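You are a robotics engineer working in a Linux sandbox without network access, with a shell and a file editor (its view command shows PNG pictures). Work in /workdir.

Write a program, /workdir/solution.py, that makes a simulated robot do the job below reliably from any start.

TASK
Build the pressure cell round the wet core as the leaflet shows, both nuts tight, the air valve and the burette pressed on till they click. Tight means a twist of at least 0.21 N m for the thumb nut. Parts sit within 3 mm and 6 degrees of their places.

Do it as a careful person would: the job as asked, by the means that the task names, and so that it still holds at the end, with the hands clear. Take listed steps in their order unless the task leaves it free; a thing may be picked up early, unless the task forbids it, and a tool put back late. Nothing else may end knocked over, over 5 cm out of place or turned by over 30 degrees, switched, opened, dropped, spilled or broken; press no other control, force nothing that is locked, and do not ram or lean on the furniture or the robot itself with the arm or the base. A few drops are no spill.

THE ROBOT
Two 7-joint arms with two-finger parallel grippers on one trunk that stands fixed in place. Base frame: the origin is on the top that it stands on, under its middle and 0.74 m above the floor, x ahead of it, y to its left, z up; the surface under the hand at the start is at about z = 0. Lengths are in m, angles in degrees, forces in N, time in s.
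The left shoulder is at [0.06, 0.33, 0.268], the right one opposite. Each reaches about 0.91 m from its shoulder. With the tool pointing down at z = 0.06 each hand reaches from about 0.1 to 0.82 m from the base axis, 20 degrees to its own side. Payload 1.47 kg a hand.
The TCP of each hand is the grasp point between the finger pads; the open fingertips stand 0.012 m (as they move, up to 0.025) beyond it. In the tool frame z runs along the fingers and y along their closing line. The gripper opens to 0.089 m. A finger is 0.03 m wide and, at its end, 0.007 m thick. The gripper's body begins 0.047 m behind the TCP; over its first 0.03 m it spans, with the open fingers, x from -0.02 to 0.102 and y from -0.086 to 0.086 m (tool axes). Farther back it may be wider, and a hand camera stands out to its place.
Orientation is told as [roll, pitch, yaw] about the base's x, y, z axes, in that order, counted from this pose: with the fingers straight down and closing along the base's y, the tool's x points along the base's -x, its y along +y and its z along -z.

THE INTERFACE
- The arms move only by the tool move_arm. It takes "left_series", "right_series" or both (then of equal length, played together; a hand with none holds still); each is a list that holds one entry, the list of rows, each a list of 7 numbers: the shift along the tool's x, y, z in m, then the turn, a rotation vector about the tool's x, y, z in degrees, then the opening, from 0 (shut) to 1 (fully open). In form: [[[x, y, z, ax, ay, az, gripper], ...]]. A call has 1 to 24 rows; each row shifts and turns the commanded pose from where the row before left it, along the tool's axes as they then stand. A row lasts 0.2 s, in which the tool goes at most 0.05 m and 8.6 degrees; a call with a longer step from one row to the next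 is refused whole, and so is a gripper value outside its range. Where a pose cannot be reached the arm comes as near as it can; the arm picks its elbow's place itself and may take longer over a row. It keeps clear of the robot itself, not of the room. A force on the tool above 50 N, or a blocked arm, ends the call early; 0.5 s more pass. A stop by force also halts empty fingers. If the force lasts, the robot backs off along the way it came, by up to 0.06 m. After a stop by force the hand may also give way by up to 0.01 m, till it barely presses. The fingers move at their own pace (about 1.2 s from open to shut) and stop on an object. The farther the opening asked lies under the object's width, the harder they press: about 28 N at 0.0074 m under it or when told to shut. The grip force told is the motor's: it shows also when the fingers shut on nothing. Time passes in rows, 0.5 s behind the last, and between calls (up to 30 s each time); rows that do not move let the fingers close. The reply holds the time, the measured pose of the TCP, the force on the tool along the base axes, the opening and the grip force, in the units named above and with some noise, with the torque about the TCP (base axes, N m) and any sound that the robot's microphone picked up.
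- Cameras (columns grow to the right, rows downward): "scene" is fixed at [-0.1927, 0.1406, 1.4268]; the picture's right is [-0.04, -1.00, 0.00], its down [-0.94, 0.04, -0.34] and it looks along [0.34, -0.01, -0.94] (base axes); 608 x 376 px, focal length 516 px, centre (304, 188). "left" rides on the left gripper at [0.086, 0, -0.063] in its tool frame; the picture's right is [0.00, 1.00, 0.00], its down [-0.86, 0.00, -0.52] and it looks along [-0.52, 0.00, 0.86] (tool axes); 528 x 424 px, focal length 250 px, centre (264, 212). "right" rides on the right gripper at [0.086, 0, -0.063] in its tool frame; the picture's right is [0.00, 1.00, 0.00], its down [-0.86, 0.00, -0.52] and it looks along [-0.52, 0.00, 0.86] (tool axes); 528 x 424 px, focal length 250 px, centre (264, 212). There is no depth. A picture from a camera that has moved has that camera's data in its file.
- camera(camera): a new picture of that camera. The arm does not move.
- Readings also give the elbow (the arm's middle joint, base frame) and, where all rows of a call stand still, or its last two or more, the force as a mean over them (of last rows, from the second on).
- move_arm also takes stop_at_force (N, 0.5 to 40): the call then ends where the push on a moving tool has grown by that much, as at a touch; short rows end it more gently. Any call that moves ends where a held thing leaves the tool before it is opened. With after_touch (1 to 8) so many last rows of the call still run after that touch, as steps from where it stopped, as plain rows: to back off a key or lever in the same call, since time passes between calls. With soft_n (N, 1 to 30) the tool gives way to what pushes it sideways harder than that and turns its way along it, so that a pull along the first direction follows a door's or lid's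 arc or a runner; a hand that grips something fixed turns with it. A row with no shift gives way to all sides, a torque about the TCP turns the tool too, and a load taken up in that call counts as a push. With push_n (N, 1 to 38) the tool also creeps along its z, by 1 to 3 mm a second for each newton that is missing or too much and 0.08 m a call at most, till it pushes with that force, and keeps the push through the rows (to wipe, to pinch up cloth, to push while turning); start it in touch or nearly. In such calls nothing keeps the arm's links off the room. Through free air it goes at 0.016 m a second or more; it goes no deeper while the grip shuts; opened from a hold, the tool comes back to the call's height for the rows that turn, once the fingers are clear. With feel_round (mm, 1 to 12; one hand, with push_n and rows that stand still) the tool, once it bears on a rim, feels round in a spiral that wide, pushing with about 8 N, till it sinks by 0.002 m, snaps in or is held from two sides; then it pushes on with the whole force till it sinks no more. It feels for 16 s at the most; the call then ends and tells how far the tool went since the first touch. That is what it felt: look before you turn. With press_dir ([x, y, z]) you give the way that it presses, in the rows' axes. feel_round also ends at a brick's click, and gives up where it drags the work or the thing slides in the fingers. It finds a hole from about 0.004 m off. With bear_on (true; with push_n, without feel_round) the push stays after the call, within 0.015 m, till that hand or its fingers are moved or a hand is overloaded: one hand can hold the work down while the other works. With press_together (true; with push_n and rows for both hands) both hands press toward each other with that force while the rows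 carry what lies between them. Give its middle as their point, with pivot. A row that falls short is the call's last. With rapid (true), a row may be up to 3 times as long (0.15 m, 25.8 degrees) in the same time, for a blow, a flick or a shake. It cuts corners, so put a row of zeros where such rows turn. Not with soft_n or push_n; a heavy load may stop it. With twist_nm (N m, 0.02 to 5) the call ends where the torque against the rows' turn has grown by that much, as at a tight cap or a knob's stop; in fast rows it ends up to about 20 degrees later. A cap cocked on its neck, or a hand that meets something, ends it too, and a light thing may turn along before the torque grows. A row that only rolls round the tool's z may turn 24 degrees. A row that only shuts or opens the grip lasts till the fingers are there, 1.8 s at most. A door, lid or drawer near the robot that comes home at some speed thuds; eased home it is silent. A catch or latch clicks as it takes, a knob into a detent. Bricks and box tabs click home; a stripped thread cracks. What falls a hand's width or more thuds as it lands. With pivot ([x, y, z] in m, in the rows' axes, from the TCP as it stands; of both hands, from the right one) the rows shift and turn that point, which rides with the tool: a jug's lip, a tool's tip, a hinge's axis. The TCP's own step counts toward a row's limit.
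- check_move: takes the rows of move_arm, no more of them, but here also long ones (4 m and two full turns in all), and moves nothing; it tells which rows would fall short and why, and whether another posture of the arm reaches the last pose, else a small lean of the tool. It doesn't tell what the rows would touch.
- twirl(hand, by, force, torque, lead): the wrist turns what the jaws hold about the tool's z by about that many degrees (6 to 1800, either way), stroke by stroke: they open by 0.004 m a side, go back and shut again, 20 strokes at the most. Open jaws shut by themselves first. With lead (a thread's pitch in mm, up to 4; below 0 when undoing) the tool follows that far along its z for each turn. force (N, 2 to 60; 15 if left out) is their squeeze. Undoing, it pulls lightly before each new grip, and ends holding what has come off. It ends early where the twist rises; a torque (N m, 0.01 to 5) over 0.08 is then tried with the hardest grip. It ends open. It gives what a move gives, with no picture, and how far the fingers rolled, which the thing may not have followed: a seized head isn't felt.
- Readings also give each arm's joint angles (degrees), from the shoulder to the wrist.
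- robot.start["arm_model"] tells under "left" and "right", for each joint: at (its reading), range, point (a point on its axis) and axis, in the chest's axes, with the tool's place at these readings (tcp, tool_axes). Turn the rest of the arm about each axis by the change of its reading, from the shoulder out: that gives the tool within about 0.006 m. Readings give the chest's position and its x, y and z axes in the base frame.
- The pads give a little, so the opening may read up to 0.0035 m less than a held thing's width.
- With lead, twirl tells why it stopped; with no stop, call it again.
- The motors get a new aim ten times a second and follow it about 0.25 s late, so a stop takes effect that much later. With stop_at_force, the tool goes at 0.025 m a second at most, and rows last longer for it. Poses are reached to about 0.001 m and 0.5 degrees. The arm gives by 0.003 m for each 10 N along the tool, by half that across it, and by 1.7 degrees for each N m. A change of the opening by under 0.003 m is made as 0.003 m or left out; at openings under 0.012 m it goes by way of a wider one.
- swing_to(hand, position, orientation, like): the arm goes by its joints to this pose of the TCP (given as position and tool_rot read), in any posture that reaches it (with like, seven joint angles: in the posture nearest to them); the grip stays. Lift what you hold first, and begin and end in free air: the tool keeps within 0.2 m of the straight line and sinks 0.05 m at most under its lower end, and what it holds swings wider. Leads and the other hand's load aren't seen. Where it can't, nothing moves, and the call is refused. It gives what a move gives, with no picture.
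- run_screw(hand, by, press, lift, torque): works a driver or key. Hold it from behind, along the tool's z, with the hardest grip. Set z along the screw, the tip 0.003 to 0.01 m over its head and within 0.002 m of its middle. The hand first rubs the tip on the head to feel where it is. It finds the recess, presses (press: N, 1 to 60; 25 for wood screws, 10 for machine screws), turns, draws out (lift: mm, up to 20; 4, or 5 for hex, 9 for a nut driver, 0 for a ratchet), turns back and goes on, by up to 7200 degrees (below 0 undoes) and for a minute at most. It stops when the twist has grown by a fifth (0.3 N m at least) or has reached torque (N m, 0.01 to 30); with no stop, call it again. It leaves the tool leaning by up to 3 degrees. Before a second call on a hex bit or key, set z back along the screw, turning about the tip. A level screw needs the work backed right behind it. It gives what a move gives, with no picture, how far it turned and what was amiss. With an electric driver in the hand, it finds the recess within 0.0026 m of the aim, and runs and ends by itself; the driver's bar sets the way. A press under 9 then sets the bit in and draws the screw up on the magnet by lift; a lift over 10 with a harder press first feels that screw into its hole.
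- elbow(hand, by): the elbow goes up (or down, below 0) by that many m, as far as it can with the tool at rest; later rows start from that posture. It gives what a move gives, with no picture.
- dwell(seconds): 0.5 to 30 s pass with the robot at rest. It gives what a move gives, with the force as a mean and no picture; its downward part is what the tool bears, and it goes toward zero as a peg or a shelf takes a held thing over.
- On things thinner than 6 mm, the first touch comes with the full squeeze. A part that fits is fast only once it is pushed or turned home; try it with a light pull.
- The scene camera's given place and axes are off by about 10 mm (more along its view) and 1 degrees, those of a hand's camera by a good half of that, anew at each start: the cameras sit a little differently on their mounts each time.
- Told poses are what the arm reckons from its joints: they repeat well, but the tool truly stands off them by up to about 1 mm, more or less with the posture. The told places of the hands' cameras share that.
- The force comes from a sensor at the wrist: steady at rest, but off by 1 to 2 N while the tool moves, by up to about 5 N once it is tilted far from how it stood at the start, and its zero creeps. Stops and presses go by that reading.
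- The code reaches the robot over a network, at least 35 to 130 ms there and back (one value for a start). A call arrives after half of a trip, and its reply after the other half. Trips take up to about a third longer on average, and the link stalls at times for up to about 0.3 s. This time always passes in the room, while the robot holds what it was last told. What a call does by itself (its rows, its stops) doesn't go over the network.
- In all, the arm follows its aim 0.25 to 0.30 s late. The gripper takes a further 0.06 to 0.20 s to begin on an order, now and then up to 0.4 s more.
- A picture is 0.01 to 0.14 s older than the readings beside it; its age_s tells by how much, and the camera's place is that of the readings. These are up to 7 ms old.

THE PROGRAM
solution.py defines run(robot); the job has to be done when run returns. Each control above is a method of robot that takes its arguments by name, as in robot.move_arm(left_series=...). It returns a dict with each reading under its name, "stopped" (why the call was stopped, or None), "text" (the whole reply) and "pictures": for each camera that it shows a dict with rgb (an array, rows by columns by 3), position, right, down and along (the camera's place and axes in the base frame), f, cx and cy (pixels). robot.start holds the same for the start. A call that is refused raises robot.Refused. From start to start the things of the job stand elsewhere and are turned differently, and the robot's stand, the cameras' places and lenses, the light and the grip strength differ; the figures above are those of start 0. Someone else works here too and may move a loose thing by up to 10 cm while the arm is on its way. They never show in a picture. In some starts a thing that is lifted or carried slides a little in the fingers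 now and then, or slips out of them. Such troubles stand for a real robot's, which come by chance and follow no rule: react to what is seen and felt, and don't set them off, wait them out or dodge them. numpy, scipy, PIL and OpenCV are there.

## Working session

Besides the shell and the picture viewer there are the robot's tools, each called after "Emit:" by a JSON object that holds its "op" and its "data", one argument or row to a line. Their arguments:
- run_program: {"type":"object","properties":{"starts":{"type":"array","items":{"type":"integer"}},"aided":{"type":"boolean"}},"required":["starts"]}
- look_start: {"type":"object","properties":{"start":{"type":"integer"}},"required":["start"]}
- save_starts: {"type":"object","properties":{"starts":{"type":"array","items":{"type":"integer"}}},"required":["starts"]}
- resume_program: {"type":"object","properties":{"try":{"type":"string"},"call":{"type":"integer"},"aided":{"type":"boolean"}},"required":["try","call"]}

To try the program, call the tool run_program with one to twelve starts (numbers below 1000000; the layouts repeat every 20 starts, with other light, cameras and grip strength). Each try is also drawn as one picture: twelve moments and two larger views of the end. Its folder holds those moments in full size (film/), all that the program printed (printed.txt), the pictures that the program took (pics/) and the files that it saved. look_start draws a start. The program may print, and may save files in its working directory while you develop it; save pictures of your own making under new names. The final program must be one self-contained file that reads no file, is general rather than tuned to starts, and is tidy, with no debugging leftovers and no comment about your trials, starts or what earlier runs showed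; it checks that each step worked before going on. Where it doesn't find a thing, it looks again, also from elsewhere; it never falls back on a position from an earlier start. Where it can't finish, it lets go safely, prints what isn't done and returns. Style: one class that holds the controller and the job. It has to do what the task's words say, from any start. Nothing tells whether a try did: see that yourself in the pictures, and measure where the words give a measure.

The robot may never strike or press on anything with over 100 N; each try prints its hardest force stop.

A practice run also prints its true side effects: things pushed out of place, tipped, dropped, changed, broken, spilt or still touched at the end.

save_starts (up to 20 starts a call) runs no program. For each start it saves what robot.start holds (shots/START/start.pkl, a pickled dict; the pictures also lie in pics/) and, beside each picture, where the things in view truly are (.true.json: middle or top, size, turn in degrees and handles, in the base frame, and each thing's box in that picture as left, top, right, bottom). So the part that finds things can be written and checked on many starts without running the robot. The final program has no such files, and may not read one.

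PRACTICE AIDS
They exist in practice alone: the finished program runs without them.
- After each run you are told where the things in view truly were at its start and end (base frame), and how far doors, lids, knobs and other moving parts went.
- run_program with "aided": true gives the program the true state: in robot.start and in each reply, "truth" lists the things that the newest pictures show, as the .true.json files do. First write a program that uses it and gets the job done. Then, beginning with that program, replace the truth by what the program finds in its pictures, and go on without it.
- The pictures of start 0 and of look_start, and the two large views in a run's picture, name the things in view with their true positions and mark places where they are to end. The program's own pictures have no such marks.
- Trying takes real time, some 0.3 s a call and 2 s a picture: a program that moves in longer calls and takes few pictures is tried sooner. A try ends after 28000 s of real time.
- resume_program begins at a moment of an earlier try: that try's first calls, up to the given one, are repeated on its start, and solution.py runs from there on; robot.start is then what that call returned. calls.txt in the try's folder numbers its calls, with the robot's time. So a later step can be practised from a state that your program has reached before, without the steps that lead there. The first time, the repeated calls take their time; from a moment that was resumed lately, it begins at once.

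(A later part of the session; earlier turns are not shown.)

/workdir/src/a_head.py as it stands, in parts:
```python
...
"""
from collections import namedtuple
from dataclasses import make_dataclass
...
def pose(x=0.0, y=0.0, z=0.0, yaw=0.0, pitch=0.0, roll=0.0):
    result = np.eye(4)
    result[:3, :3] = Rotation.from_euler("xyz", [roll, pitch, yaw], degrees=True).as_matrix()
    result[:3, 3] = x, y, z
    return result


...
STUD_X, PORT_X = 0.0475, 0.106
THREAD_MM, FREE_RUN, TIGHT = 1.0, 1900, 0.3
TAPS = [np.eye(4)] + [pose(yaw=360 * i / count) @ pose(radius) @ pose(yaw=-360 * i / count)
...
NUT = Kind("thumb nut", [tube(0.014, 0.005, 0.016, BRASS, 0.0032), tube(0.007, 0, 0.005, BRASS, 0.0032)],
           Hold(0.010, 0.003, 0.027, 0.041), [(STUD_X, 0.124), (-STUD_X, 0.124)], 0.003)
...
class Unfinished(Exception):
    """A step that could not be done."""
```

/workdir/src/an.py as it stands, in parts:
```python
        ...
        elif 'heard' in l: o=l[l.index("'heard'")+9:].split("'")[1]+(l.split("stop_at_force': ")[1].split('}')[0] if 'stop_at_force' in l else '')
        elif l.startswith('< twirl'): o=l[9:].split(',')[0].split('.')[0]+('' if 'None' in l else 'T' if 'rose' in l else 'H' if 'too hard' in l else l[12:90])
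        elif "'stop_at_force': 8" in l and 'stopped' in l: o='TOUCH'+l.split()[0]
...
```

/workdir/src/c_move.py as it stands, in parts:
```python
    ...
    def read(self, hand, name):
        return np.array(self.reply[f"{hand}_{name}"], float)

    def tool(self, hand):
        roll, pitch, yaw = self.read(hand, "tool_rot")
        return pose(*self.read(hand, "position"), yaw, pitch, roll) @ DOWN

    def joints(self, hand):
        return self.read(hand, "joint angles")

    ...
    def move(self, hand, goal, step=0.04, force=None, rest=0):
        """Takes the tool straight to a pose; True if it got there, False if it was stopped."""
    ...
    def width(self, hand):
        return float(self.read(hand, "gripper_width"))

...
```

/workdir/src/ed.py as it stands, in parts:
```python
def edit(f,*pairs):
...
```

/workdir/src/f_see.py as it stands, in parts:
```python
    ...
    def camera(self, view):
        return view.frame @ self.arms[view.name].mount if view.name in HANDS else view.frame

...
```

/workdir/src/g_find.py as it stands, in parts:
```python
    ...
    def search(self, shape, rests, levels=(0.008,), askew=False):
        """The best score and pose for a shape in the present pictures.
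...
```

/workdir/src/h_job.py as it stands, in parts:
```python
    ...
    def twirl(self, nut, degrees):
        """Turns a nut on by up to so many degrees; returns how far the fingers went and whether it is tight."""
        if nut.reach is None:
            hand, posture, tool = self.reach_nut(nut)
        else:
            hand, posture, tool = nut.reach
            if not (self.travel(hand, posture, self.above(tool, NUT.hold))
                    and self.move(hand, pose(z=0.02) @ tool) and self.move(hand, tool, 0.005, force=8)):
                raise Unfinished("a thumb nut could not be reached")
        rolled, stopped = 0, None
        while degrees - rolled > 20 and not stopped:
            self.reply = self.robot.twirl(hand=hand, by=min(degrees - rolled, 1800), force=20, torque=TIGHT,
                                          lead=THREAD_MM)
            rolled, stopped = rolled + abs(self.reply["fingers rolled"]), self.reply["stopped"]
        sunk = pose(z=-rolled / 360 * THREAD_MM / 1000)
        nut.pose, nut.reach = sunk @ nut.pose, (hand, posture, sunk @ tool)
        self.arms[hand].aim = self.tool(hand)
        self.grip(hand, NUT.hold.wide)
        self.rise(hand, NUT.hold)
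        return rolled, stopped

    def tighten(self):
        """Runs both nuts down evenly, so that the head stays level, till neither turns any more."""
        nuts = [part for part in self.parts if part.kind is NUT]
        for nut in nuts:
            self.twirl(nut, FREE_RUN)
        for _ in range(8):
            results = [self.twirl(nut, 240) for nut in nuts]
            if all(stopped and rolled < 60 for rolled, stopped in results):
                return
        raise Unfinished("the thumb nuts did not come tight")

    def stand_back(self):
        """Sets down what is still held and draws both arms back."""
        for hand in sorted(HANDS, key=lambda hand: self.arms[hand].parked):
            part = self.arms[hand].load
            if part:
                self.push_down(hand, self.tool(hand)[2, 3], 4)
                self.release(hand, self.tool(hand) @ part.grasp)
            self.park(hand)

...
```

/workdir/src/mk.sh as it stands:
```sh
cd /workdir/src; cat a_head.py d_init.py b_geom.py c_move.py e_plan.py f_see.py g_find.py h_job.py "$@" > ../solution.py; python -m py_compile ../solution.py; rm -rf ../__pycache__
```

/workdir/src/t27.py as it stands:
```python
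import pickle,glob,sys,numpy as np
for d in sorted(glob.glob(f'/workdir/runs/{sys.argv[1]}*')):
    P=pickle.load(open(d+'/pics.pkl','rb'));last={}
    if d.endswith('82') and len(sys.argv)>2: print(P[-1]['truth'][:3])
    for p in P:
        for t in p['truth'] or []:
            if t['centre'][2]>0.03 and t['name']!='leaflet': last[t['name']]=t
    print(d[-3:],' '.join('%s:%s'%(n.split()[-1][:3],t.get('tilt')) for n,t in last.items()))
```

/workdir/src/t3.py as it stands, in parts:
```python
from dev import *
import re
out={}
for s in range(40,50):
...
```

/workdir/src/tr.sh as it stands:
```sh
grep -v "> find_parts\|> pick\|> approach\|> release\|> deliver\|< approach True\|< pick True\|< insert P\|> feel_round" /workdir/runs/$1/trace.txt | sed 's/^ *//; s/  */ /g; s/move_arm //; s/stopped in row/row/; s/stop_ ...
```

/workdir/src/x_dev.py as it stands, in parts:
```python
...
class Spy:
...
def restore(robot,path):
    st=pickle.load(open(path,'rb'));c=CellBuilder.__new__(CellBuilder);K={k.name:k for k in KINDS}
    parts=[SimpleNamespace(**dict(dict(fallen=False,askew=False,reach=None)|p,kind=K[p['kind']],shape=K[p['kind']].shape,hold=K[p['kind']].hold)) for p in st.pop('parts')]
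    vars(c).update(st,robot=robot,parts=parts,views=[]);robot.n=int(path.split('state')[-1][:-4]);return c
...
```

```bash
cd /workdir/src; python - <<'E'
from ed import edit
edit('a_head.py',('from collections import namedtuple','import re\nfrom collections import namedtuple'),
('THREAD_MM, FREE_RUN, TIGHT = 1.0, 1900, 0.3','THREAD_MM, FREE_RUN = 1.0, 1900\nTWIST_ASKED, TWIST_ENOUGH = 0.3, 0.23'))
edit('h_job.py',
('returns how far the fingers went and whether it is tight."""','returns how far the fingers went and the twist that stopped them."""'),
('''        rolled, stopped = 0, None
''','''        rolled, stopped = 0, ""
'''),
('torque=TIGHT,','torque=TWIST_ASKED,'),
('abs(self.reply["fingers rolled"]), self.reply["stopped"]','abs(self.reply["fingers rolled"]), self.reply["stopped"] or ""'),
('''        return rolled, stopped
''','''        told = re.search(r"([\\d.]+) N m", stopped)
        return rolled, TWIST_ASKED if "rose to the torque" in stopped else float(told[1]) if told else 0.0
'''),
(('        for _ in range(8):\n            results','    def stand_back'),'''        for _ in range(8):
            results = [self.twirl(nut, 240) for nut in nuts]
            if all(rolled < 60 and twist > TWIST_ENOUGH for rolled, twist in results):
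                break
        else:
            raise Unfinished("the thumb nuts did not come tight")
        if any(nut.pose[2, 3] > NUT.seats[0][1] - 0.003 for nut in nuts):
            raise Unfinished("a thumb nut has jammed high on its stud")

'''))
E
sed -n '/def twirl/,/def stand_back/p' h_job.py; sed -i "s/+('' if 'None' in l else 'T' if 'rose' in l else 'H' if 'too hard' in l else l\[12:90\])/+('' if l.endswith(',0)') else 'T' if l.endswith(',0.3)') else 'H'+l.split(',')[1])/" an.py; grep -n twirl an.py; sh mk.sh x_dev.py; awk 'length>120' a_head.py e_plan.py h_job.py g_find.py
```

```text
    def twirl(self, nut, degrees):
        """Turns a nut on by up to so many degrees; returns how far the fingers went and the twist that stopped them."""
        if nut.reach is None:
            hand, posture, tool = self.reach_nut(nut)
        else:
            hand, posture, tool = nut.reach
            if not (self.travel(hand, posture, self.above(tool, NUT.hold))
                    and self.move(hand, pose(z=0.02) @ tool) and self.move(hand, tool, 0.005, force=8)):
                raise Unfinished("a thumb nut could not be reached")
        rolled, stopped = 0, ""
        while degrees - rolled > 20 and not stopped:
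            self.reply = self.robot.twirl(hand=hand, by=min(degrees - rolled, 1800), force=20, torque=TWIST_ASKED,
                                          lead=THREAD_MM)
            rolled, stopped = rolled + abs(self.reply["fingers rolled"]), self.reply["stopped"] or ""
        sunk = pose(z=-rolled / 360 * THREAD_MM / 1000)
        nut.pose, nut.reach = sunk @ nut.pose, (hand, posture, sunk @ tool)
        self.arms[hand].aim = self.tool(hand)
        self.grip(hand, NUT.hold.wide)
        self.rise(hand, NUT.hold)
        told = re.search(r"([\d.]+) N m", stopped)
        return rolled, TWIST_ASKED if "rose to the torque" in stopped else float(told[1]) if told else 0.0

    def tighten(self):
        """Runs both nuts down evenly, so that the head stays level, till neither turns any more."""
        nuts = [part for part in self.parts if part.kind is NUT]
        for nut in nuts:
            self.twirl(nut, FREE_RUN)
        for _ in range(8):
            results = [self.twirl(nut, 240) for nut in nuts]
            if all(rolled < 60 and twist > TWIST_ENOUGH for rolled, twist in results):
                break
        else:
            raise Unfinished("the thumb nuts did not come tight")
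        if any(nut.pose[2, 3] > NUT.seats[0][1] - 0.003 for nut in nuts):
            raise Unfinished("a thumb nut has jammed high on its stud")

    def stand_back(self):
22:        elif l.startswith('< twirl'): o=l[9:].split(',')[0].split('.')[0]+('' if l.endswith(',0)') else 'T' if l.endswith(',0.3)') else 'H'+l.split(',')[1])
24:        elif l.startswith('#') and 'stop_at_force' not in l and 'twirl' not in l and "'stopped'" in l: o='STOP'+l.split()[0]+l[l.index("'stopped'")+10:][:50]
```

Emit:
{"op": "run_program", "data": {
  "starts": [200,201,203,205,208,212,213,214,216,217,218,219],
  "aided": true
}}

```text
start 200: the program ran to its end; ended at 978 s after 481 calls; force stops 36, the hardest at 80 N; side effects: none; picture: runs/032_start200/film.png
truly, at the start (base frame, m): porous disc middle [0.224, 0.134, 0.006], turned 146.0 degrees; seal sleeve middle [0.362, 0.457, 0.008], turned -158.0 degrees; wet core middle [0.564, 0.235, 0.025], turned -22.0 degrees; seal collar middle [0.727, 0.204, 0.007], turned 145.0 degrees; cell head middle [0.469, 0.087, 0.018], turned 92.0 degrees; spacer middle [0.159, -0.078, 0.005], turned 176.0 degrees; spacer middle [0.109, 0.219, 0.005], turned -148.0 degrees; air valve middle [0.285, 0.247, 0.011], turned -129.0 degrees; burette middle [0.319, -0.134, 0.064], turned 134.0 degrees; thumb nut middle [0.202, 0.023, 0.008], turned -122.0 degrees; thumb nut middle [0.243, -0.042, 0.008], turned -68.0 degrees; leaflet middle [0.532, -0.123, 0.133], turned -130.0 degrees
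truly, at the end (base frame, m): seal sleeve middle [0.414, 0.181, 0.042], turned 49.0 degrees; wet core middle [0.415, 0.18, 0.066], turned -56.0 degrees; seal collar middle [0.415, 0.18, 0.089], turned 72.0 degrees; cell head middle [0.414, 0.18, 0.113], turned 45.0 degrees; spacer middle [0.381, 0.146, 0.112], turned -8.0 degrees; air valve middle [0.414, 0.18, 0.144], turned -30.0 degrees; burette middle [0.339, 0.106, 0.092], turned 134.0 degrees; thumb nut middle [0.38, 0.147, 0.125], turned 33.0 degrees; thumb nut middle [0.447, 0.214, 0.125], turned 76.0 degrees
END cpu=69 wall=1933

start 201: the program ran to its end; ended at 869 s after 380 calls; force stops 0; side effects: none; picture: runs/032_start201/film.png
truly, at the start (base frame, m): porous disc middle [0.638, 0.321, 0.006], turned 166.0 degrees; seal sleeve middle [0.442, 0.382, 0.008], turned -126.0 degrees; wet core middle [0.57, 0.414, 0.025], turned -99.0 degrees; seal collar middle [0.571, 0.229, 0.007], turned 140.0 degrees; cell head middle [0.342, 0.268, 0.018], turned 167.0 degrees; spacer middle [0.158, -0.012, 0.005], turned -25.0 degrees; spacer middle [0.193, 0.108, 0.005], turned -26.0 degrees; air valve middle [0.418, 0.074, 0.011], turned 4.0 degrees; burette middle [0.222, 0.062, 0.064], turned 100.0 degrees; thumb nut middle [0.371, 0.034, 0.008], turned 84.0 degrees; thumb nut middle [0.132, 0.149, 0.008], turned -1.0 degrees; leaflet middle [0.626, -0.027, 0.133], turned -131.0 degrees
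truly, at the end (base frame, m): seal sleeve middle [0.414, 0.18, 0.042], turned -172.0 degrees; wet core middle [0.414, 0.18, 0.066], turned -98.0 degrees; seal collar middle [0.414, 0.18, 0.089], turned 108.0 degrees; cell head middle [0.414, 0.18, 0.113], turned -135.0 degrees; spacer middle [0.381, 0.146, 0.112], turned 76.0 degrees; air valve middle [0.414, 0.18, 0.144], turned -149.0 degrees; burette middle [0.339, 0.106, 0.092], turned 115.0 degrees; thumb nut middle [0.447, 0.214, 0.125], turned -150.0 degrees; thumb nut middle [0.38, 0.147, 0.125], turned 97.0 degrees
END cpu=52 wall=1710

start 203: the program ran to its end; ended at 884 s after 414 calls; force stops 0; side effects: none; picture: runs/032_start203/film.png
truly, at the start (base frame, m): porous disc middle [0.521, 0.175, 0.006], turned -171.0 degrees; seal sleeve middle [0.64, 0.466, 0.008], turned -92.0 degrees; wet core middle [0.666, 0.29, 0.025], turned -166.0 degrees; seal collar middle [0.369, 0.422, 0.007], turned -128.0 degrees; cell head middle [0.257, 0.238, 0.018], turned -136.0 degrees; spacer middle [0.468, 0.101, 0.005], turned -148.0 degrees; spacer middle [0.262, -0.127, 0.005], turned -174.0 degrees; air valve middle [0.297, -0.069, 0.011], turned -25.0 degrees; burette middle [0.26, 0.052, 0.064], turned 150.0 degrees; thumb nut middle [0.129, 0.023, 0.008], turned -175.0 degrees; thumb nut middle [0.372, 0.01, 0.008], turned 176.0 degrees; leaflet middle [0.574, -0.074, 0.133], turned -139.0 degrees
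truly, at the end (base frame, m): seal sleeve middle [0.414, 0.181, 0.042], turned -166.0 degrees; wet core middle [0.414, 0.181, 0.066], turned -137.0 degrees; seal collar middle [0.414, 0.18, 0.089], turned -175.0 degrees; cell head middle [0.414, 0.18, 0.113], turned -135.0 degrees; spacer middle [0.448, 0.214, 0.112], turned -89.0 degrees; spacer middle [0.381, 0.147, 0.112], turned -129.0 degrees; air valve middle [0.414, 0.18, 0.144], turned 150.0 degrees; burette middle [0.339, 0.106, 0.092], turned -150.0 degrees; thumb nut middle [0.447, 0.214, 0.125], turned -163.0 degrees; thumb nut middle [0.38, 0.147, 0.125], turned -85.0 degrees
END cpu=49 wall=1790

start 205: the program ran to its end; ended at 872 s after 403 calls; force stops 0; side effects: none; picture: runs/032_start205/film.png
truly, at the start (base frame, m): porous disc middle [0.371, -0.009, 0.006], turned 172.0 degrees; seal sleeve middle [0.452, 0.37, 0.008], turned -153.0 degrees; wet core middle [0.491, 0.144, 0.025], turned -4.0 degrees; seal collar middle [0.555, 0.258, 0.007], turned 9.0 degrees; cell head middle [0.348, 0.304, 0.018], turned 148.0 degrees; spacer middle [0.158, -0.205, 0.005], turned -20.0 degrees; spacer middle [0.142, 0.062, 0.005], turned -15.0 degrees; air valve middle [0.116, 0.212, 0.011], turned -23.0 degrees; burette middle [0.127, -0.045, 0.064], turned 154.0 degrees; thumb nut middle [0.07, -0.108, 0.008], turned -174.0 degrees; thumb nut middle [0.053, -0.181, 0.008], turned 138.0 degrees; leaflet middle [0.625, -0.035, 0.133], turned -133.0 degrees
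truly, at the end (base frame, m): seal sleeve middle [0.343, 0.111, 0.042], turned 131.0 degrees; wet core middle [0.343, 0.111, 0.066], turned -34.0 degrees; seal collar middle [0.343, 0.11, 0.089], turned -8.0 degrees; cell head middle [0.344, 0.109, 0.113], turned 45.0 degrees; spacer middle [0.377, 0.142, 0.112], turned -20.0 degrees; spacer middle [0.31, 0.076, 0.112], turned 90.0 degrees; air valve middle [0.343, 0.109, 0.144], turned -134.0 degrees; burette middle [0.269, 0.035, 0.092], turned -146.0 degrees; thumb nut middle [0.31, 0.076, 0.125], turned -56.0 degrees; thumb nut middle [0.376, 0.143, 0.125], turned -73.0 degrees
END cpu=50 wall=1687

start 208: the program ran to its end; ended at 937 s after 431 calls; force stops 0; side effects: none; picture: runs/032_start208/film.png
truly, at the start (base frame, m): porous disc middle [0.454, 0.097, 0.006], turned -50.0 degrees; seal sleeve middle [0.42, 0.379, 0.008], turned -133.0 degrees; wet core middle [0.562, 0.283, 0.025], turned 16.0 degrees; seal collar middle [0.23, 0.338, 0.007], turned 157.0 degrees; cell head middle [0.216, 0.134, 0.018], turned -109.0 degrees; spacer middle [0.136, -0.042, 0.005], turned 29.0 degrees; spacer middle [0.117, -0.128, 0.005], turned -154.0 degrees; air valve middle [0.385, 0.191, 0.011], turned -45.0 degrees; burette middle [0.066, -0.097, 0.064], turned 127.0 degrees; thumb nut middle [0.269, -0.147, 0.008], turned -61.0 degrees; thumb nut middle [0.341, -0.069, 0.008], turned 14.0 degrees; leaflet middle [0.541, -0.107, 0.133], turned -136.0 degrees
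truly, at the end (base frame, m): seal sleeve middle [0.343, 0.11, 0.042], turned 152.0 degrees; wet core middle [0.343, 0.11, 0.066], turned 0.0 degrees; seal collar middle [0.343, 0.111, 0.089], turned 114.0 degrees; cell head middle [0.344, 0.109, 0.113], turned -135.0 degrees; spacer middle [0.377, 0.143, 0.112], turned 88.0 degrees; spacer middle [0.31, 0.076, 0.112], turned -168.0 degrees; air valve middle [0.343, 0.109, 0.144], turned -159.0 degrees; burette middle [0.269, 0.035, 0.092], turned 143.0 degrees; thumb nut middle [0.376, 0.143, 0.125], turned 140.0 degrees; thumb nut middle [0.31, 0.076, 0.125], turned 122.0 degrees
END cpu=55 wall=1815

start 212: the program ran to its end; ended at 917 s after 425 calls; force stops 0; side effects: none; picture: runs/032_start212/film.png
truly, at the start (base frame, m): porous disc middle [0.6, 0.433, 0.006], turned 139.0 degrees; seal sleeve middle [0.67, 0.239, 0.008], turned -166.0 degrees; wet core middle [0.443, 0.056, 0.025], turned 11.0 degrees; seal collar middle [0.533, 0.137, 0.007], turned 24.0 degrees; cell head middle [0.41, 0.357, 0.018], turned -94.0 degrees; spacer middle [0.248, 0.048, 0.005], turned 32.0 degrees; spacer middle [0.303, 0.157, 0.005], turned 146.0 degrees; air valve middle [0.184, -0.116, 0.011], turned -172.0 degrees; burette middle [0.264, -0.014, 0.064], turned 170.0 degrees; thumb nut middle [0.338, 0.196, 0.008], turned -31.0 degrees; thumb nut middle [0.313, -0.038, 0.008], turned 41.0 degrees; leaflet middle [0.531, -0.122, 0.133], turned -129.0 degrees
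truly, at the end (base frame, m): seal sleeve middle [0.413, 0.181, 0.042], turned 135.0 degrees; wet core middle [0.413, 0.181, 0.066], turned 41.0 degrees; seal collar middle [0.413, 0.18, 0.089], turned 0.0 degrees; cell head middle [0.414, 0.18, 0.113], turned -135.0 degrees; spacer middle [0.381, 0.147, 0.112], turned 50.0 degrees; air valve middle [0.414, 0.18, 0.144], turned 45.0 degrees; burette middle [0.339, 0.106, 0.092], turned -145.0 degrees; thumb nut middle [0.447, 0.214, 0.125], turned 121.0 degrees; thumb nut middle [0.38, 0.147, 0.125], turned 140.0 degrees
END cpu=61 wall=1877

start 213: the program ran to its end; ended at 831 s after 378 calls; force stops 0; side effects: none; picture: runs/032_start213/film.png
truly, at the start (base frame, m): porous disc middle [0.468, 0.408, 0.006], turned -99.0 degrees; seal sleeve middle [0.451, 0.102, 0.008], turned -93.0 degrees; wet core middle [0.39, 0.518, 0.025], turned -165.0 degrees; seal collar middle [0.613, 0.408, 0.007], turned -109.0 degrees; cell head middle [0.239, 0.185, 0.018], turned 55.0 degrees; spacer middle [0.361, -0.008, 0.005], turned 110.0 degrees; spacer middle [0.117, 0.146, 0.005], turned 168.0 degrees; air valve middle [0.368, -0.127, 0.011], turned -155.0 degrees; burette middle [0.125, -0.024, 0.064], turned 130.0 degrees; thumb nut middle [0.209, 0.06, 0.008], turned 12.0 degrees; thumb nut middle [0.276, -0.065, 0.008], turned -96.0 degrees; leaflet middle [0.621, 0.013, 0.133], turned -141.0 degrees
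truly, at the end (base frame, m): seal sleeve middle [0.414, 0.18, 0.042], turned -49.0 degrees; wet core middle [0.414, 0.179, 0.066], turned 179.0 degrees; seal collar middle [0.415, 0.18, 0.089], turned -173.0 degrees; cell head middle [0.415, 0.18, 0.113], turned 45.0 degrees; spacer middle [0.38, 0.146, 0.112], turned -114.0 degrees; spacer middle [0.447, 0.213, 0.112], turned 113.0 degrees; air valve middle [0.414, 0.18, 0.144], turned -136.0 degrees; burette middle [0.339, 0.106, 0.092], turned 175.0 degrees; thumb nut middle [0.38, 0.147, 0.125], turned -176.0 degrees; thumb nut middle [0.447, 0.214, 0.125], turned 99.0 degrees
END cpu=50 wall=1621

start 214: the program ran to its end; ended at 969 s after 479 calls; force stops 0; side effects: none; picture: runs/032_start214/film.png
truly, at the start (base frame, m): porous disc middle [0.33, -0.07, 0.006], turned -124.0 degrees; seal sleeve middle [0.232, 0.312, 0.008], turned -79.0 degrees; wet core middle [0.313, 0.448, 0.025], turned 39.0 degrees; seal collar middle [0.171, 0.193, 0.007], turned 41.0 degrees; cell head middle [0.117, -0.039, 0.018], turned 73.0 degrees; spacer middle [0.04, -0.153, 0.005], turned -127.0 degrees; spacer middle [0.283, 0.148, 0.005], turned 161.0 degrees; air valve middle [0.012, -0.208, 0.011], turned 89.0 degrees; burette middle [0.259, -0.204, 0.064], turned -163.0 degrees; thumb nut middle [0.285, -0.268, 0.008], turned -89.0 degrees; thumb nut middle [0.351, -0.179, 0.008], turned -64.0 degrees; leaflet middle [0.503, 0.019, 0.133], turned -95.0 degrees
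truly, at the end (base frame, m): seal sleeve middle [0.215, 0.071, 0.042], turned -168.0 degrees; wet core middle [0.216, 0.071, 0.066], turned -36.0 degrees; seal collar middle [0.216, 0.071, 0.089], turned 60.0 degrees; cell head middle [0.216, 0.071, 0.113], turned 90.0 degrees; spacer middle [0.215, 0.023, 0.112], turned 176.0 degrees; air valve middle [0.216, 0.071, 0.144], turned 0.0 degrees; burette middle [0.215, -0.035, 0.092], turned -133.0 degrees; thumb nut middle [0.215, 0.117, 0.125], turned 59.0 degrees; thumb nut middle [0.215, 0.023, 0.125], turned 71.0 degrees
END cpu=55 wall=1942

start 216: the program ran to its end; ended at 1022 s after 503 calls; force stops 0; side effects: none; picture: runs/032_start216/film.png
truly, at the start (base frame, m): seal sleeve middle [0.351, 0.389, 0.008], turned 86.0 degrees; wet core middle [0.315, 0.232, 0.025], turned 152.0 degrees; seal collar middle [0.112, 0.231, 0.007], turned 66.0 degrees; cell head middle [0.091, 0.087, 0.018], turned -82.0 degrees; spacer middle [0.02, 0.208, 0.005], turned -63.0 degrees; spacer middle [0.365, 0.086, 0.005], turned -95.0 degrees; air valve middle [0.277, 0.109, 0.011], turned 7.0 degrees; burette middle [0.234, -0.173, 0.064], turned 155.0 degrees; thumb nut middle [0.312, -0.002, 0.008], turned 169.0 degrees; thumb nut middle [0.091, -0.007, 0.008], turned 99.0 degrees; leaflet middle [0.521, 0.003, 0.133], turned -87.0 degrees
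truly, at the end (base frame, m): seal sleeve middle [0.214, 0.12, 0.042], turned -4.0 degrees; wet core middle [0.214, 0.121, 0.066], turned 136.0 degrees; seal collar middle [0.214, 0.121, 0.089], turned 137.0 degrees; cell head middle [0.216, 0.12, 0.113], turned -90.0 degrees; spacer middle [0.215, 0.073, 0.112], turned 85.0 degrees; air valve middle [0.216, 0.12, 0.144], turned 24.0 degrees; burette middle [0.215, 0.015, 0.092], turned -115.0 degrees; thumb nut middle [0.215, 0.167, 0.125], turned -89.0 degrees; thumb nut middle [0.215, 0.073, 0.125], turned -152.0 degrees
END cpu=81 wall=1954

start 217: the program ran to its end; ended at 951 s after 468 calls; force stops 0; side effects: none; picture: runs/032_start217/film.png
truly, at the start (base frame, m): porous disc middle [0.246, 0.392, 0.006], turned 81.0 degrees; seal sleeve middle [0.559, 0.309, 0.008], turned -36.0 degrees; wet core middle [0.31, 0.463, 0.025], turned -43.0 degrees; seal collar middle [0.22, 0.194, 0.007], turned -94.0 degrees; cell head middle [0.002, 0.197, 0.018], turned -103.0 degrees; spacer middle [0.329, -0.218, 0.005], turned -8.0 degrees; spacer middle [0.218, -0.03, 0.005], turned 45.0 degrees; air valve middle [0.275, -0.051, 0.011], turned 109.0 degrees; burette middle [0.061, -0.052, 0.064], turned 134.0 degrees; thumb nut middle [0.113, 0.129, 0.008], turned 60.0 degrees; thumb nut middle [0.186, -0.276, 0.008], turned 51.0 degrees; leaflet middle [0.525, -0.07, 0.133], turned -135.0 degrees
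truly, at the end (base frame, m): seal sleeve middle [0.273, 0.109, 0.042], turned 142.0 degrees; wet core middle [0.273, 0.109, 0.066], turned -133.0 degrees; seal collar middle [0.273, 0.108, 0.089], turned -80.0 degrees; cell head middle [0.273, 0.11, 0.113], turned -135.0 degrees; spacer middle [0.306, 0.143, 0.112], turned 142.0 degrees; spacer middle [0.238, 0.077, 0.112], turned -19.0 degrees; air valve middle [0.273, 0.109, 0.144], turned -30.0 degrees; burette middle [0.198, 0.035, 0.092], turned 104.0 degrees; thumb nut middle [0.239, 0.076, 0.125], turned 132.0 degrees; thumb nut middle [0.305, 0.143, 0.125], turned 125.0 degrees
END cpu=54 wall=1893

start 218: the program ran to its end; ended at 1002 s after 471 calls; force stops 0; side effects: none; picture: runs/032_start218/film.png
truly, at the start (base frame, m): porous disc middle [0.388, 0.414, 0.006], turned -11.0 degrees; seal sleeve middle [0.604, 0.294, 0.008], turned 143.0 degrees; wet core middle [0.28, 0.385, 0.025], turned -45.0 degrees; seal collar middle [0.516, 0.244, 0.007], turned -106.0 degrees; cell head middle [0.22, 0.27, 0.018], turned 61.0 degrees; spacer middle [0.193, 0.01, 0.005], turned 119.0 degrees; air valve middle [0.431, 0.179, 0.011], turned -148.0 degrees; burette middle [0.247, -0.016, 0.064], turned 169.0 degrees; thumb nut middle [0.269, -0.213, 0.008], turned -180.0 degrees; thumb nut middle [0.156, 0.074, 0.008], turned -95.0 degrees; leaflet middle [0.527, -0.03, 0.133], turned -143.0 degrees
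truly, at the end (base frame, m): seal sleeve middle [0.343, 0.18, 0.042], turned 67.0 degrees; wet core middle [0.343, 0.18, 0.066], turned -52.0 degrees; seal collar middle [0.343, 0.18, 0.089], turned -107.0 degrees; cell head middle [0.344, 0.18, 0.113], turned 45.0 degrees; spacer middle [0.31, 0.146, 0.112], turned 19.0 degrees; air valve middle [0.344, 0.18, 0.144], turned -57.0 degrees; burette middle [0.269, 0.106, 0.092], turned 34.0 degrees; thumb nut middle [0.376, 0.214, 0.125], turned -4.0 degrees; thumb nut middle [0.31, 0.147, 0.125], turned 12.0 degrees
END cpu=106 wall=1976

start 219: the program ran to its end; ended at 843 s after 390 calls; force stops 0; side effects: none; picture: runs/032_start219/film.png
truly, at the start (base frame, m): porous disc middle [0.382, 0.28, 0.006], turned 59.0 degrees; seal sleeve middle [0.534, 0.428, 0.008], turned 107.0 degrees; wet core middle [0.512, 0.317, 0.025], turned -3.0 degrees; seal collar middle [0.646, 0.367, 0.007], turned -105.0 degrees; cell head middle [0.365, 0.428, 0.018], turned -78.0 degrees; spacer middle [0.318, 0.209, 0.005], turned -132.0 degrees; spacer middle [0.181, -0.147, 0.005], turned -167.0 degrees; air valve middle [0.408, 0.037, 0.011], turned -164.0 degrees; burette middle [0.164, -0.013, 0.064], turned 161.0 degrees; thumb nut middle [0.147, 0.052, 0.008], turned 156.0 degrees; thumb nut middle [0.431, 0.102, 0.008], turned 107.0 degrees; leaflet middle [0.61, -0.026, 0.133], turned -133.0 degrees
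truly, at the end (base frame, m): seal sleeve middle [0.414, 0.181, 0.042], turned 41.0 degrees; wet core middle [0.414, 0.181, 0.066], turned -33.0 degrees; seal collar middle [0.414, 0.181, 0.089], turned -91.0 degrees; cell head middle [0.414, 0.18, 0.113], turned -135.0 degrees; spacer middle [0.381, 0.146, 0.112], turned -157.0 degrees; air valve middle [0.414, 0.18, 0.144], turned -134.0 degrees; burette middle [0.339, 0.106, 0.092], turned -139.0 degrees; thumb nut middle [0.38, 0.147, 0.125], turned -91.0 degrees; thumb nut middle [0.447, 0.214, 0.125], turned -118.0 degrees
END cpu=48 wall=1679
```

```bash
cd /workdir/src; W=260 python an.py 032; python t27.py 032 | sed 's/ [a-z]*:0//g' | tr '\n' ';'; grep -h -A2 "inspect (.*air valve" ../runs/032*/trace.txt | grep measure | sed 's/.*\]\///' | tr '\n' ';'
```

```text
== 032_start200
  disc #40 | slid21[-0.0, 0.0, -0.9]/1.9 ; STOP#63 'stopped in row 2 (right hand): the force on t', 
  sleeve #64 | STOP#65 'stopped (right hand): the force on the tool p',  ; STOP#66 'stopped (right hand): the force on the tool p',  ; STOP#67 'stopped (right hand): the force on the tool p',  ; STOP#68 'stopped (right hand): the force on the tool p',  ; FAILED park (ri ; ST
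  core #147 | LOSEcore,0.5638 0.2353 0.  ; nopick ; scor0.44 ; plan left,S(195,0,0) ; thud ; FAILED travel ( ; LOSEcore,0.4786 0.2463 0.2236 ; scor0,No ; scor0,No ; scor0.51 ; scor0.53 ; scor0.60 ; scor0.62 ; scor0.57 ; scor0.62 ; plan left,S(300,0,0)
  spacer #247 | plan left,S(105,-30,0)
== 032_start201
  core #86 | LOSEcore,0.5694 0.4138 0.  ; nopick ; scor0.64 ; plan left,S(210,0,0)
  spacer #163 | plan right,S(255,-30,0) ; slid58[0.1, -0.3, -1.2]/0.7
  nut #214 | plan left,S(105,-15,0)
  tighten #264 | 1900 ; 1900 ; 240 ; 240 ; 240 ; 179H0.25) ; 33T ; 17T
== 032_start203
  tighten #297 | 1900 ; 1900 ; 240 ; 240 ; 240 ; 200H0.25) ; 40T ; 11T
  burette #389 | snap14 ; WEAKmatch0.21
== 032_start205
  disc #40 | slid22[0.1, 0.0, -1.3]/1.8
  spacer #207 | plan left,S(210,-30,0)
  nut #253 | plan right,S(165,30,0)
  valve #342 | plan left,S(0,35,0) ; REFUSED swing_to { ; snap20
  burette #375 | slid101[1.6, 0.1, -1.2]/0.7 ; snap14
== 032_start208
  collar #123 | plan right,S(w0.013,low0.002,120,-15,0) ; plan right,S(255,0,0)
  spacer #193 | plan right,S(195,-15,0)
  tighten #289 | 1900 ; 1900 ; 240 ; 240 ; 240 ; 199H0.28) ; 1T ; 43T
  valve #351 | plan left,S(w0.045,low0.0085,90,50,0) ; plan left,S(0,35,0) ; snap14
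  burette #402 | slid110[1.6, -0.0, -1.3]/0.5 ; snap20
== 032_start212
  disc #39 | STOP#53 'stopped (left hand): the held thing left the ',  ; FAILED travel ( ; LOSEdisc,0.4603 0.2094 0.2083 ; sdis0,No ; sdis0,No ; sdis0,No ; sdis0.41 ; sdis0,No ; sdis0.56 ; sdis0,No ; sdis0.59 ; plan left,S(w0.053,low0.0055,270,0,0) ; plan left,S(270,0,0)
  collar #151 | LOSEcollar,0.5344 0.1372 0.  ; nopick ; scol0.47 ; plan left,S(225,0,0)
  spacer #206 | plan left,S(240,-15,0)
  spacer #229 | plan left,S(135,-15,0)
  nut #251 | plan left,S(195,-30,0)
  nut #275 | plan right,S(315,-15,0)
== 032_start213
  collar #111 | slid42[-1.4, 0.3, -0.3]/-0.4
  spacer #186 | plan left,S(105,-15,0)
  tighten #260 | 1900 ; 1900 ; 240 ; 240 ; 240 ; 200H0.29) ; 33T ; 1T
== 032_start214
  disc #39 | slid21[0.6, 0.0, -1.7]/1.6
  collar #112 | plan right,S(w0.013,low0.002,150,-15,0) ; slid42[0.4, -0.6, -2.1]/-0.6 ; plan right,S(120,0,0) ; plan right,S(165,0,0)
  spacer #199 | plan right,S(210,-15,0)
  spacer #279 | plan right,S(120,15,0)
  valve #417 | plan right,S(180,-25,0) ; snap14
== 032_start216
  disc #39 | plan left,S(w0.053,low0.002,270,-15,0) ; plan left,S(240,0,0) ; nopick ; plan left,S(180,0,0) ; LOSEdisc,0.4079 0.2877 0.  ; nopick ; sdis0.60 ; sdis0.52 ; sdis0.68 ; sdis0.67 ; sdis0.69 ; sdis0.70 ; sdis0.71 ; sdis0.72 ; plan left,S(270,0,0)
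  collar #148 | plan left,S(w0.013,low0.002,90,-30,0) ; slid53[-0.4, -0.0, -0.1]/-2.6 ; plan left,S(105,0,0) ; TOUCH#174 ; nopick ; plan left,S(60,0,0) ; LOSEcollar,0.3362 0.232 0.  ; nopick ; scol0.53 ; scol0.53 ; scol0.49 ; scol0.48 ; scol0.50 ; scol0.51 ; scol0.51 ; scol0.
  spacer #268 | plan left,S(60,-30,0) ; slid86[0.0, -0.2, -0.1]/2.9
  nut #315 | plan left,S(165,-30,0) ; slid93[0.4, -0.0, -1.2]/0.3
  valve #425 | plan left,S(w0.022,low0.002,180,40,0) ; plan left,S(0,45,0) ; snap14
== 032_start217
  disc #38 | plan left,S(w0.053,low0.002,180,-15,0) ; plan left,S(165,0,0)
  collar #130 | LOSEcollar,0.2203 0.1948 0.  ; nopick ; scol0.55 ; plan right,S(15,0,0)
  head #190 | plan left,S(60,-30,0)
  spacer #240 | plan right,S(75,-30,0)
  nut #289 | plan right,S(195,-30,0) ; slid85[0.2, -0.4, -1.5]/-0.0
  tighten #347 | 1900 ; 1900 ; 240 ; 240 ; 240 ; 200H0.25) ; 34T ; 0T
  burette #441 | plan right,S(120,-15,0) ; snap14
== 032_start218
  core #88 | plan left,S(195,-15,0) ; LOSEcore,0.2804 0.3851 0.  ; nopick ; scor0.58 ; plan left,S(195,0,0)
  head #143 | plan right,S(180,-15,0) ; thud ; LOSEhead,0.2157 0.2694 0.2082 ; shea0,No ; shea0,No ; shea0.57 ; shea0.55 ; shea0.64 ; shea0.42 ; shea0.67 ; shea0.65 ; plan right,S(180,-15,0)
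  spacer #190 | plan right,S(285,-15,0)
  spacer #214 | NOPLAN ; LOSE(spacer,-0.0504 0.0266 0.  ; sspa0,No ; sspa0,No ; sspa0.22 ; sspa0,No ; sspa0.22 ; sspa0,No ; sspa0.56 ; sspa0.49 ; plan left,S(165,-30,0)
  nut #246 | LOSE(burette, 0.2468 -0.0168 0. 
  valve #364 | plan left,S(w0.045,low0.0085,90,45,0) ; plan right,S(0,25,0) ; snap14
  burette #422 | plan left,S(w0.017,low0.002,0,10,0) ; plan left,S(0,40,0) ; snap14
== 032_start219
  nut #248 | plan left,S(135,-15,0)
200;201 val:1;203 val:1;205 val:1;208 val:2;212 val:1;213 val:3;214;216;217;218;219 val:1;1 0.8953;2 0.8256;0 0.8812;1 0.9535;2 0.9432;2 0.7789;3 0.9341;0 0.907;1 0.8795;1 0.9186;0 0.9059;1 0.8068;
```

```bash
cd /workdir/src; sh tr.sh 032_start200 215 | sed -n '/install (porous/,/install (wet/p' | head -40; sh tr.sh 032_start200 215 | sed -n '/install (seal sl/,/install (wet/p' | tail -32 | cut -c1-170
```

```text
> install (porous disc,P[0. 0. 0.03]/0) t=70 #40 w=135
search ['cell head'] 19 (0.6708,P[0.47 0.0859 0. ]/0) 
search ['wet core'] 19 (0.6798,P[0.566 0.2348 0. ]/0) 
search ['porous disc'] 19 (0.6657,P[0.223 0.1343 0. ]/0) 
search ['seal collar'] 19 (0.5911,P[0.7294 0.2028 0. ]/0) 
search ['seal sleeve'] 19 (0.5869,P[0.362 0.458 0. ]/0) 
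search ['air valve'] 19 (0.5962,P[0.2993 0.2646 0.011 ]/90) 
search ['burette'] 19 (0.5559,P[ 0.3189 -0.1359 0. ]/0) 
search ['thumb nut'] 19 (0.7444,P[0.2016 0.0221 0. ]/0) 
search ['thumb nut'] 19 (0.5842,P[ 0.2428 -0.0431 0. ]/0) 
search ['spacer'] 19 (0.6439,P[0.1081 0.2211 0. ]/0) 
search ['spacer'] 19 (0.5742,P[ 0.1579 -0.0793 0. ]/0) 
plan (porous disc,P[0.4142 0.1803 0.03 ]/0,0) = (right,S(135,0,0),[ 71 6 0 115 0 60 116])
measure (porous disc,(view17)) P[0.2244 0.1339 0. ]/0 0.9487
measure (porous disc,(view17,view18)) P[0.2244 0.1338 0. ]/0 0.9062
#47 {'f': 8} [0.2244, 0.1339, 0.0279] [0.1, 0.0, 135.1] w 0.0667 F [0.1, 0.0, 0.1] M [-0.01, 0.01, 0.0] {}
measure (porous disc,(view18,view19)) P[0.2242 0.1338 0. ]/0 0.8555
#49 {'f': 8} [0.2243, 0.1337, 0.0278] [0.1, 0.0, 135.1] w 0.0667 F [-0.1, -0.1, 0.3] M [0.01, -0.01, 0.01] {}
measure (porous disc,(view20)) P[0.2241 0.1339 0. ]/0 0.8092
> insert (right,porous disc,P[0.4142 0.1803 0.03 ]/0) t=106 #54 w=229
load view21 shift [-0.04 0.03 -0.93] turn [-0. 1.9 -0. ]
load view22 shift [ 0.28 -0.07 0. ] turn [0. 0. 0.]
base fit [-0.16 0.21 0.99] 0.18 share 0.78
settle (right,P[0.414 0.1797 0.065 ]/2) = P[-0.0001 0.0004 -0.0004]/0
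#61 {'f': 4} [0.4142, 0.1795, 0.0593] [0.2, -1.9, 89.8] w 0.0524 F [-0.2, -0.6, 0.4] M [-0.04, 0.01, 0.01] {'stopped': 'row 7 (right hand): the force on t'}
proud 1.3 side [ 0.13 -0.18]
proud 1.3 side [ 0.13 -0.18]
#63 {} [0.4136, 0.1789, 0.0636] [0.2, -1.9, 89.8] w 0.0623 F [0.5, 0.8, 0.2] M [-0.08, 0.03, 0.0] {'stopped': 'row 2 (right hand): the force on t', 'stops so far': '1, the hardest at 50 N'}
> inspect (right,porous disc,P[0.414 0.1805 0.031 ]/0) t=115 #63 w=250
match 0.75
measure (porous disc,(view23)) P[0.4142 0.1787 0.031 ]/0 0.9496
> install (seal sleeve,P[0. 0. 0.034]/0) t=115 #64 w=251
plan (seal sleeve,P[0.4142 0.1803 0.034 ]/0,0) = (left,S(345,0,0),[-19 -30 0 149 0 61 146])
#65 swing_to [0.4152, 0.1772, 0.0652] [-0.3, -0.9, 87.9] w 0.0623 F [-0.1, -0.2, 0.8] M [0.03, -0.03, 0.01] {'stopped': 'stopped (right hand): the force on the tool p', 'stops so far': '2, the hardest at 76 N', 'sto
#66 swing_to [0.4136, 0.1771, 0.063] [0.3, -1.0, 87.7] w 0.0623 F [0.1, 0.0, -0.1] M [0.0, 0.02, 0.0] {'stopped': 'stopped (right hand): the force on the tool p', 'stops so far': '3, the hardest at 76 N', 'stopped (
#67 swing_to [0.4135, 0.1761, 0.0632] [0.4, 0.0, 87.2] w 0.0623 F [0.7, 0.6, 0.3] M [-0.02, 0.06, 0.01] {'stopped': 'stopped (right hand): the force on the tool p', 'stops so far': '4, the hardest at 76 N', 'stopped
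#68 swing_to [0.4136, 0.1744, 0.0631] [0.7, 0.8, 85.7] w 0.0623 F [0.5, 0.8, 0.2] M [-0.05, 0.04, 0.01] {'stopped': 'stopped (right hand): the force on the tool p', 'stops so far': '5, the hardest at 76 N', 'stopped
FAILED park (right)
#69 swing_to [0.4136, 0.1738, 0.0636] [0.9, 1.2, 85.0] w 0.0623 F [1.3, 1.7, -0.7] M [-0.04, 0.01, -0.02] {'stopped': 'stopped (right hand): the force on the tool p', 'stops so far': '6, the hardest at 76 N', 'stopp
#70 swing_to [0.4129, 0.1731, 0.0635] [1.5, 1.5, 84.1] w 0.0623 F [-0.5, -0.1, -0.4] M [-0.01, -0.07, 0.0] {'stopped': 'stopped (right hand): the force on the tool p', 'stops so far': '7, the hardest at 76 N', 'stop
FAILED park (right)
load view28 shift [-0.3 -0.15 -1.05] turn [-0. -0.3 0. ]
#111 {'f': 4} [0.4444, 0.3536, 0.0338] [0.1, 0.3, -120.0] w 0.0059 F [-0.3, -0.2, 0.6] M [-0.01, -0.01, -0.01] {'stopped': 'row 9 (left hand): the force on th', 'stops so
plan (seal sleeve,P[0.4142 0.1803 0.034 ]/0,0) = (left,S(240,0,0),[ -3 -14 0 136 0 58 57])
#114 swing_to [0.4112, 0.1419, 0.0798] [2.6, 17.2, 58.7] w 0.0632 F [-8.4, 6.9, -11.9] M [-0.14, -0.5, -0.2] {'stopped': 'stopped (right hand): the force on the tool p', 
#115 swing_to [0.4117, 0.1457, 0.0719] [3.6, 17.9, 59.4] w 0.0623 F [-0.1, 0.3, 0.1] M [-0.02, -0.04, -0.01] {'stopped': 'stopped (right hand): the force on the tool p', 
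#116 swing_to [0.411, 0.1435, 0.0713] [3.4, 19.2, 57.6] w 0.0623 F [0.5, 0.2, -0.6] M [-0.03, 0.04, -0.03] {'stopped': 'stopped (right hand): the force on the tool p', 's
FAILED park (right)
#118 swing_to [0.4085, 0.1389, 0.0834] [4.2, 18.9, 57.5] w 0.0629 F [-1.9, 0.0, 0.5] M [0.02, -0.01, 0.0] {'stopped': 'stopped (right hand): the force on the tool p', 'st
#119 swing_to [0.4034, 0.1312, 0.0939] [5.0, 19.4, 57.9] w 0.0629 F [-1.8, 2.0, 0.3] M [-0.05, -0.02, -0.02] {'stopped': 'stopped (right hand): the force on the tool p', 
#120 swing_to [0.3994, 0.1256, 0.0992] [5.7, 19.8, 57.3] w 0.0629 F [-1.7, 1.8, -0.3] M [-0.04, -0.03, -0.01] {'stopped': 'stopped (right hand): the force on the tool p',
FAILED park (right)
measure (seal sleeve,(view29)) P[0.4668 0.34 0. ]/0 0.8274
measure (seal sleeve,(view29,view30)) P[ 0.4672 0.3401 -0. ]/0 0.9004
#127 {'f': 8} [0.4433, 0.3528, 0.0336] [-0.1, -0.1, -120.1] w 0.022 F [0.0, -0.3, 0.1] M [0.04, 0.0, -0.01] {'stops so far': '34, the hardest at 80 N'}
measure (seal sleeve,(view30,view31)) P[ 0.4673 0.3401 -0. ]/0 0.8166
#129 {'f': 8} [0.4434, 0.3528, 0.0338] [-0.1, 0.0, -120.1] w 0.022 F [-0.2, 0.0, 0.1] M [-0.02, -0.03, -0.01] {'stops so far': '34, the hardest at 80 N'}
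measure (seal sleeve,(view32)) P[ 0.467 0.3401 -0. ]/0 0.5447
#133 swing_to [0.3964, 0.1209, 0.1043] [5.7, 20.6, 57.1] w 0.0629 F [-1.2, 1.3, -0.1] M [-0.01, -0.04, 0.0] {'stopped': 'stopped (right hand): the force on the tool p', '
#134 swing_to [0.3934, 0.1169, 0.1095] [6.6, 21.0, 57.7] w 0.0629 F [-1.3, 1.5, -0.2] M [-0.03, -0.01, 0.01] {'stopped': 'stopped (right hand): the force on the tool p', 
> insert (left,seal sleeve,P[0.4142 0.1803 0.034 ]/0) t=202 #137 w=434
load view33 shift [-1.14 -0.15 -0.59] turn [-0. -0.9 -0. ]
load view34 shift [-0.03 -0.05 0. ] turn [ 0. -0. -0.]
base fit [-0.88 -0.11 0.52] -0.11 share 0.92
settle (left,P[0.4064 0.2059 0.0772]/1) = P[-0.0004 0. 0.0005]/0
#144 {'f': 4} [0.4061, 0.2062, 0.0678] [-0.1, 0.7, -165.2] w 0.0059 F [0.0, 0.3, 0.6] M [0.03, 0.02, -0.02] {'stopped': 'row 8 (left hand): the force on th', 'stops so fa
proud 0.1 side [-0.33 0.29]
proud 0.1 side [-0.33 0.29]
> inspect (left,seal sleeve,P[0.4133 0.1802 0.0345]/0) t=212 #146 w=457
match 0.42
measure (seal sleeve,(view35)) P[0.4128 0.1808 0.0345]/0 0.7134
> install (wet core,P[0. 0. 0.041]/0) t=212 #147 w=458
```

View /workdir/runs/032_start200/film.png

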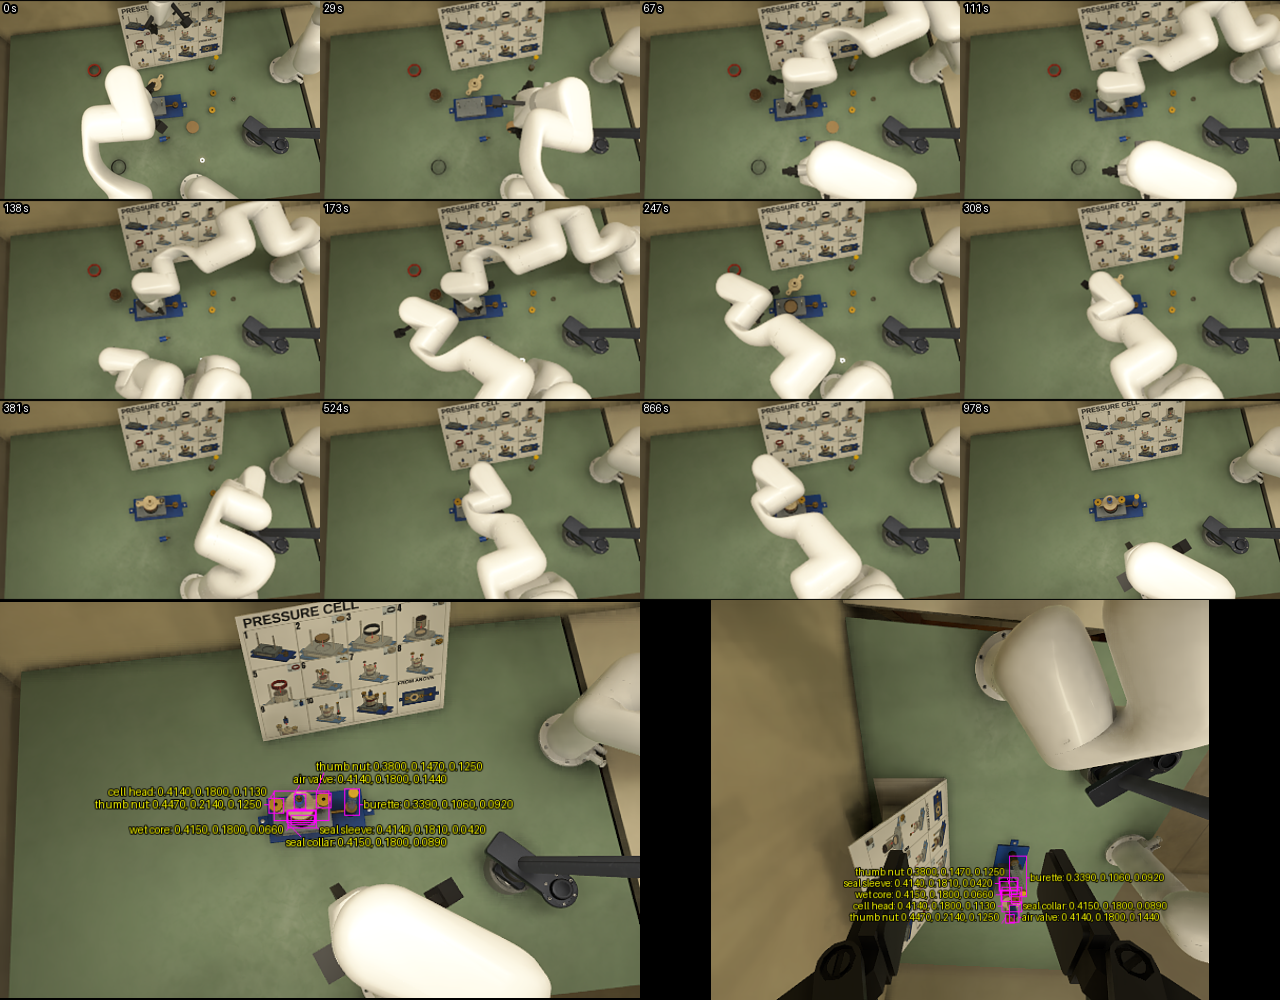

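```bash
cd /workdir/src; sed -n '58,66p' ../runs/032_start200/calls.txt; cat > x_exp.py <<'E'
def run(robot):
    c=restore(Spy(robot),'/workdir/runs/032_start200/state64.pkl');c.reply=robot.start;c.robot=robot
    h='right';c.arms[h].aim=c.tool(h);c.arms[h].opening=c.width(h)
    def rep(tag): print(tag,c.read(h,'position'),c.read(h,'tool_rot'),'F',c.read(h,'wrist_force'),'M',c.read(h,'moment'),c.joints(h),c.read(h,'elbow'),c.reply['stopped'])
    rep('start');robot.camera(camera='scene');robot.camera(camera='right')
    for i in range(8):
        c.move(h,pose(z=0.015)@c.arms[h].aim,0.005,10);rep('up')
        if c.reply['stopped']: robot.camera(camera='scene');robot.camera(camera='right');print(c.reply['text']);break
E
sh mk.sh x_dev.py x_exp.py
```

```text
58 109.3 s move_arm
59 110.3 s move_arm
60 111.3 s move_arm
61 113.3 s move_arm
62 114.3 s move_arm
63 115.1 s move_arm
64 115.2 s camera
65 116.8 s swing_to
66 117.8 s swing_to
```

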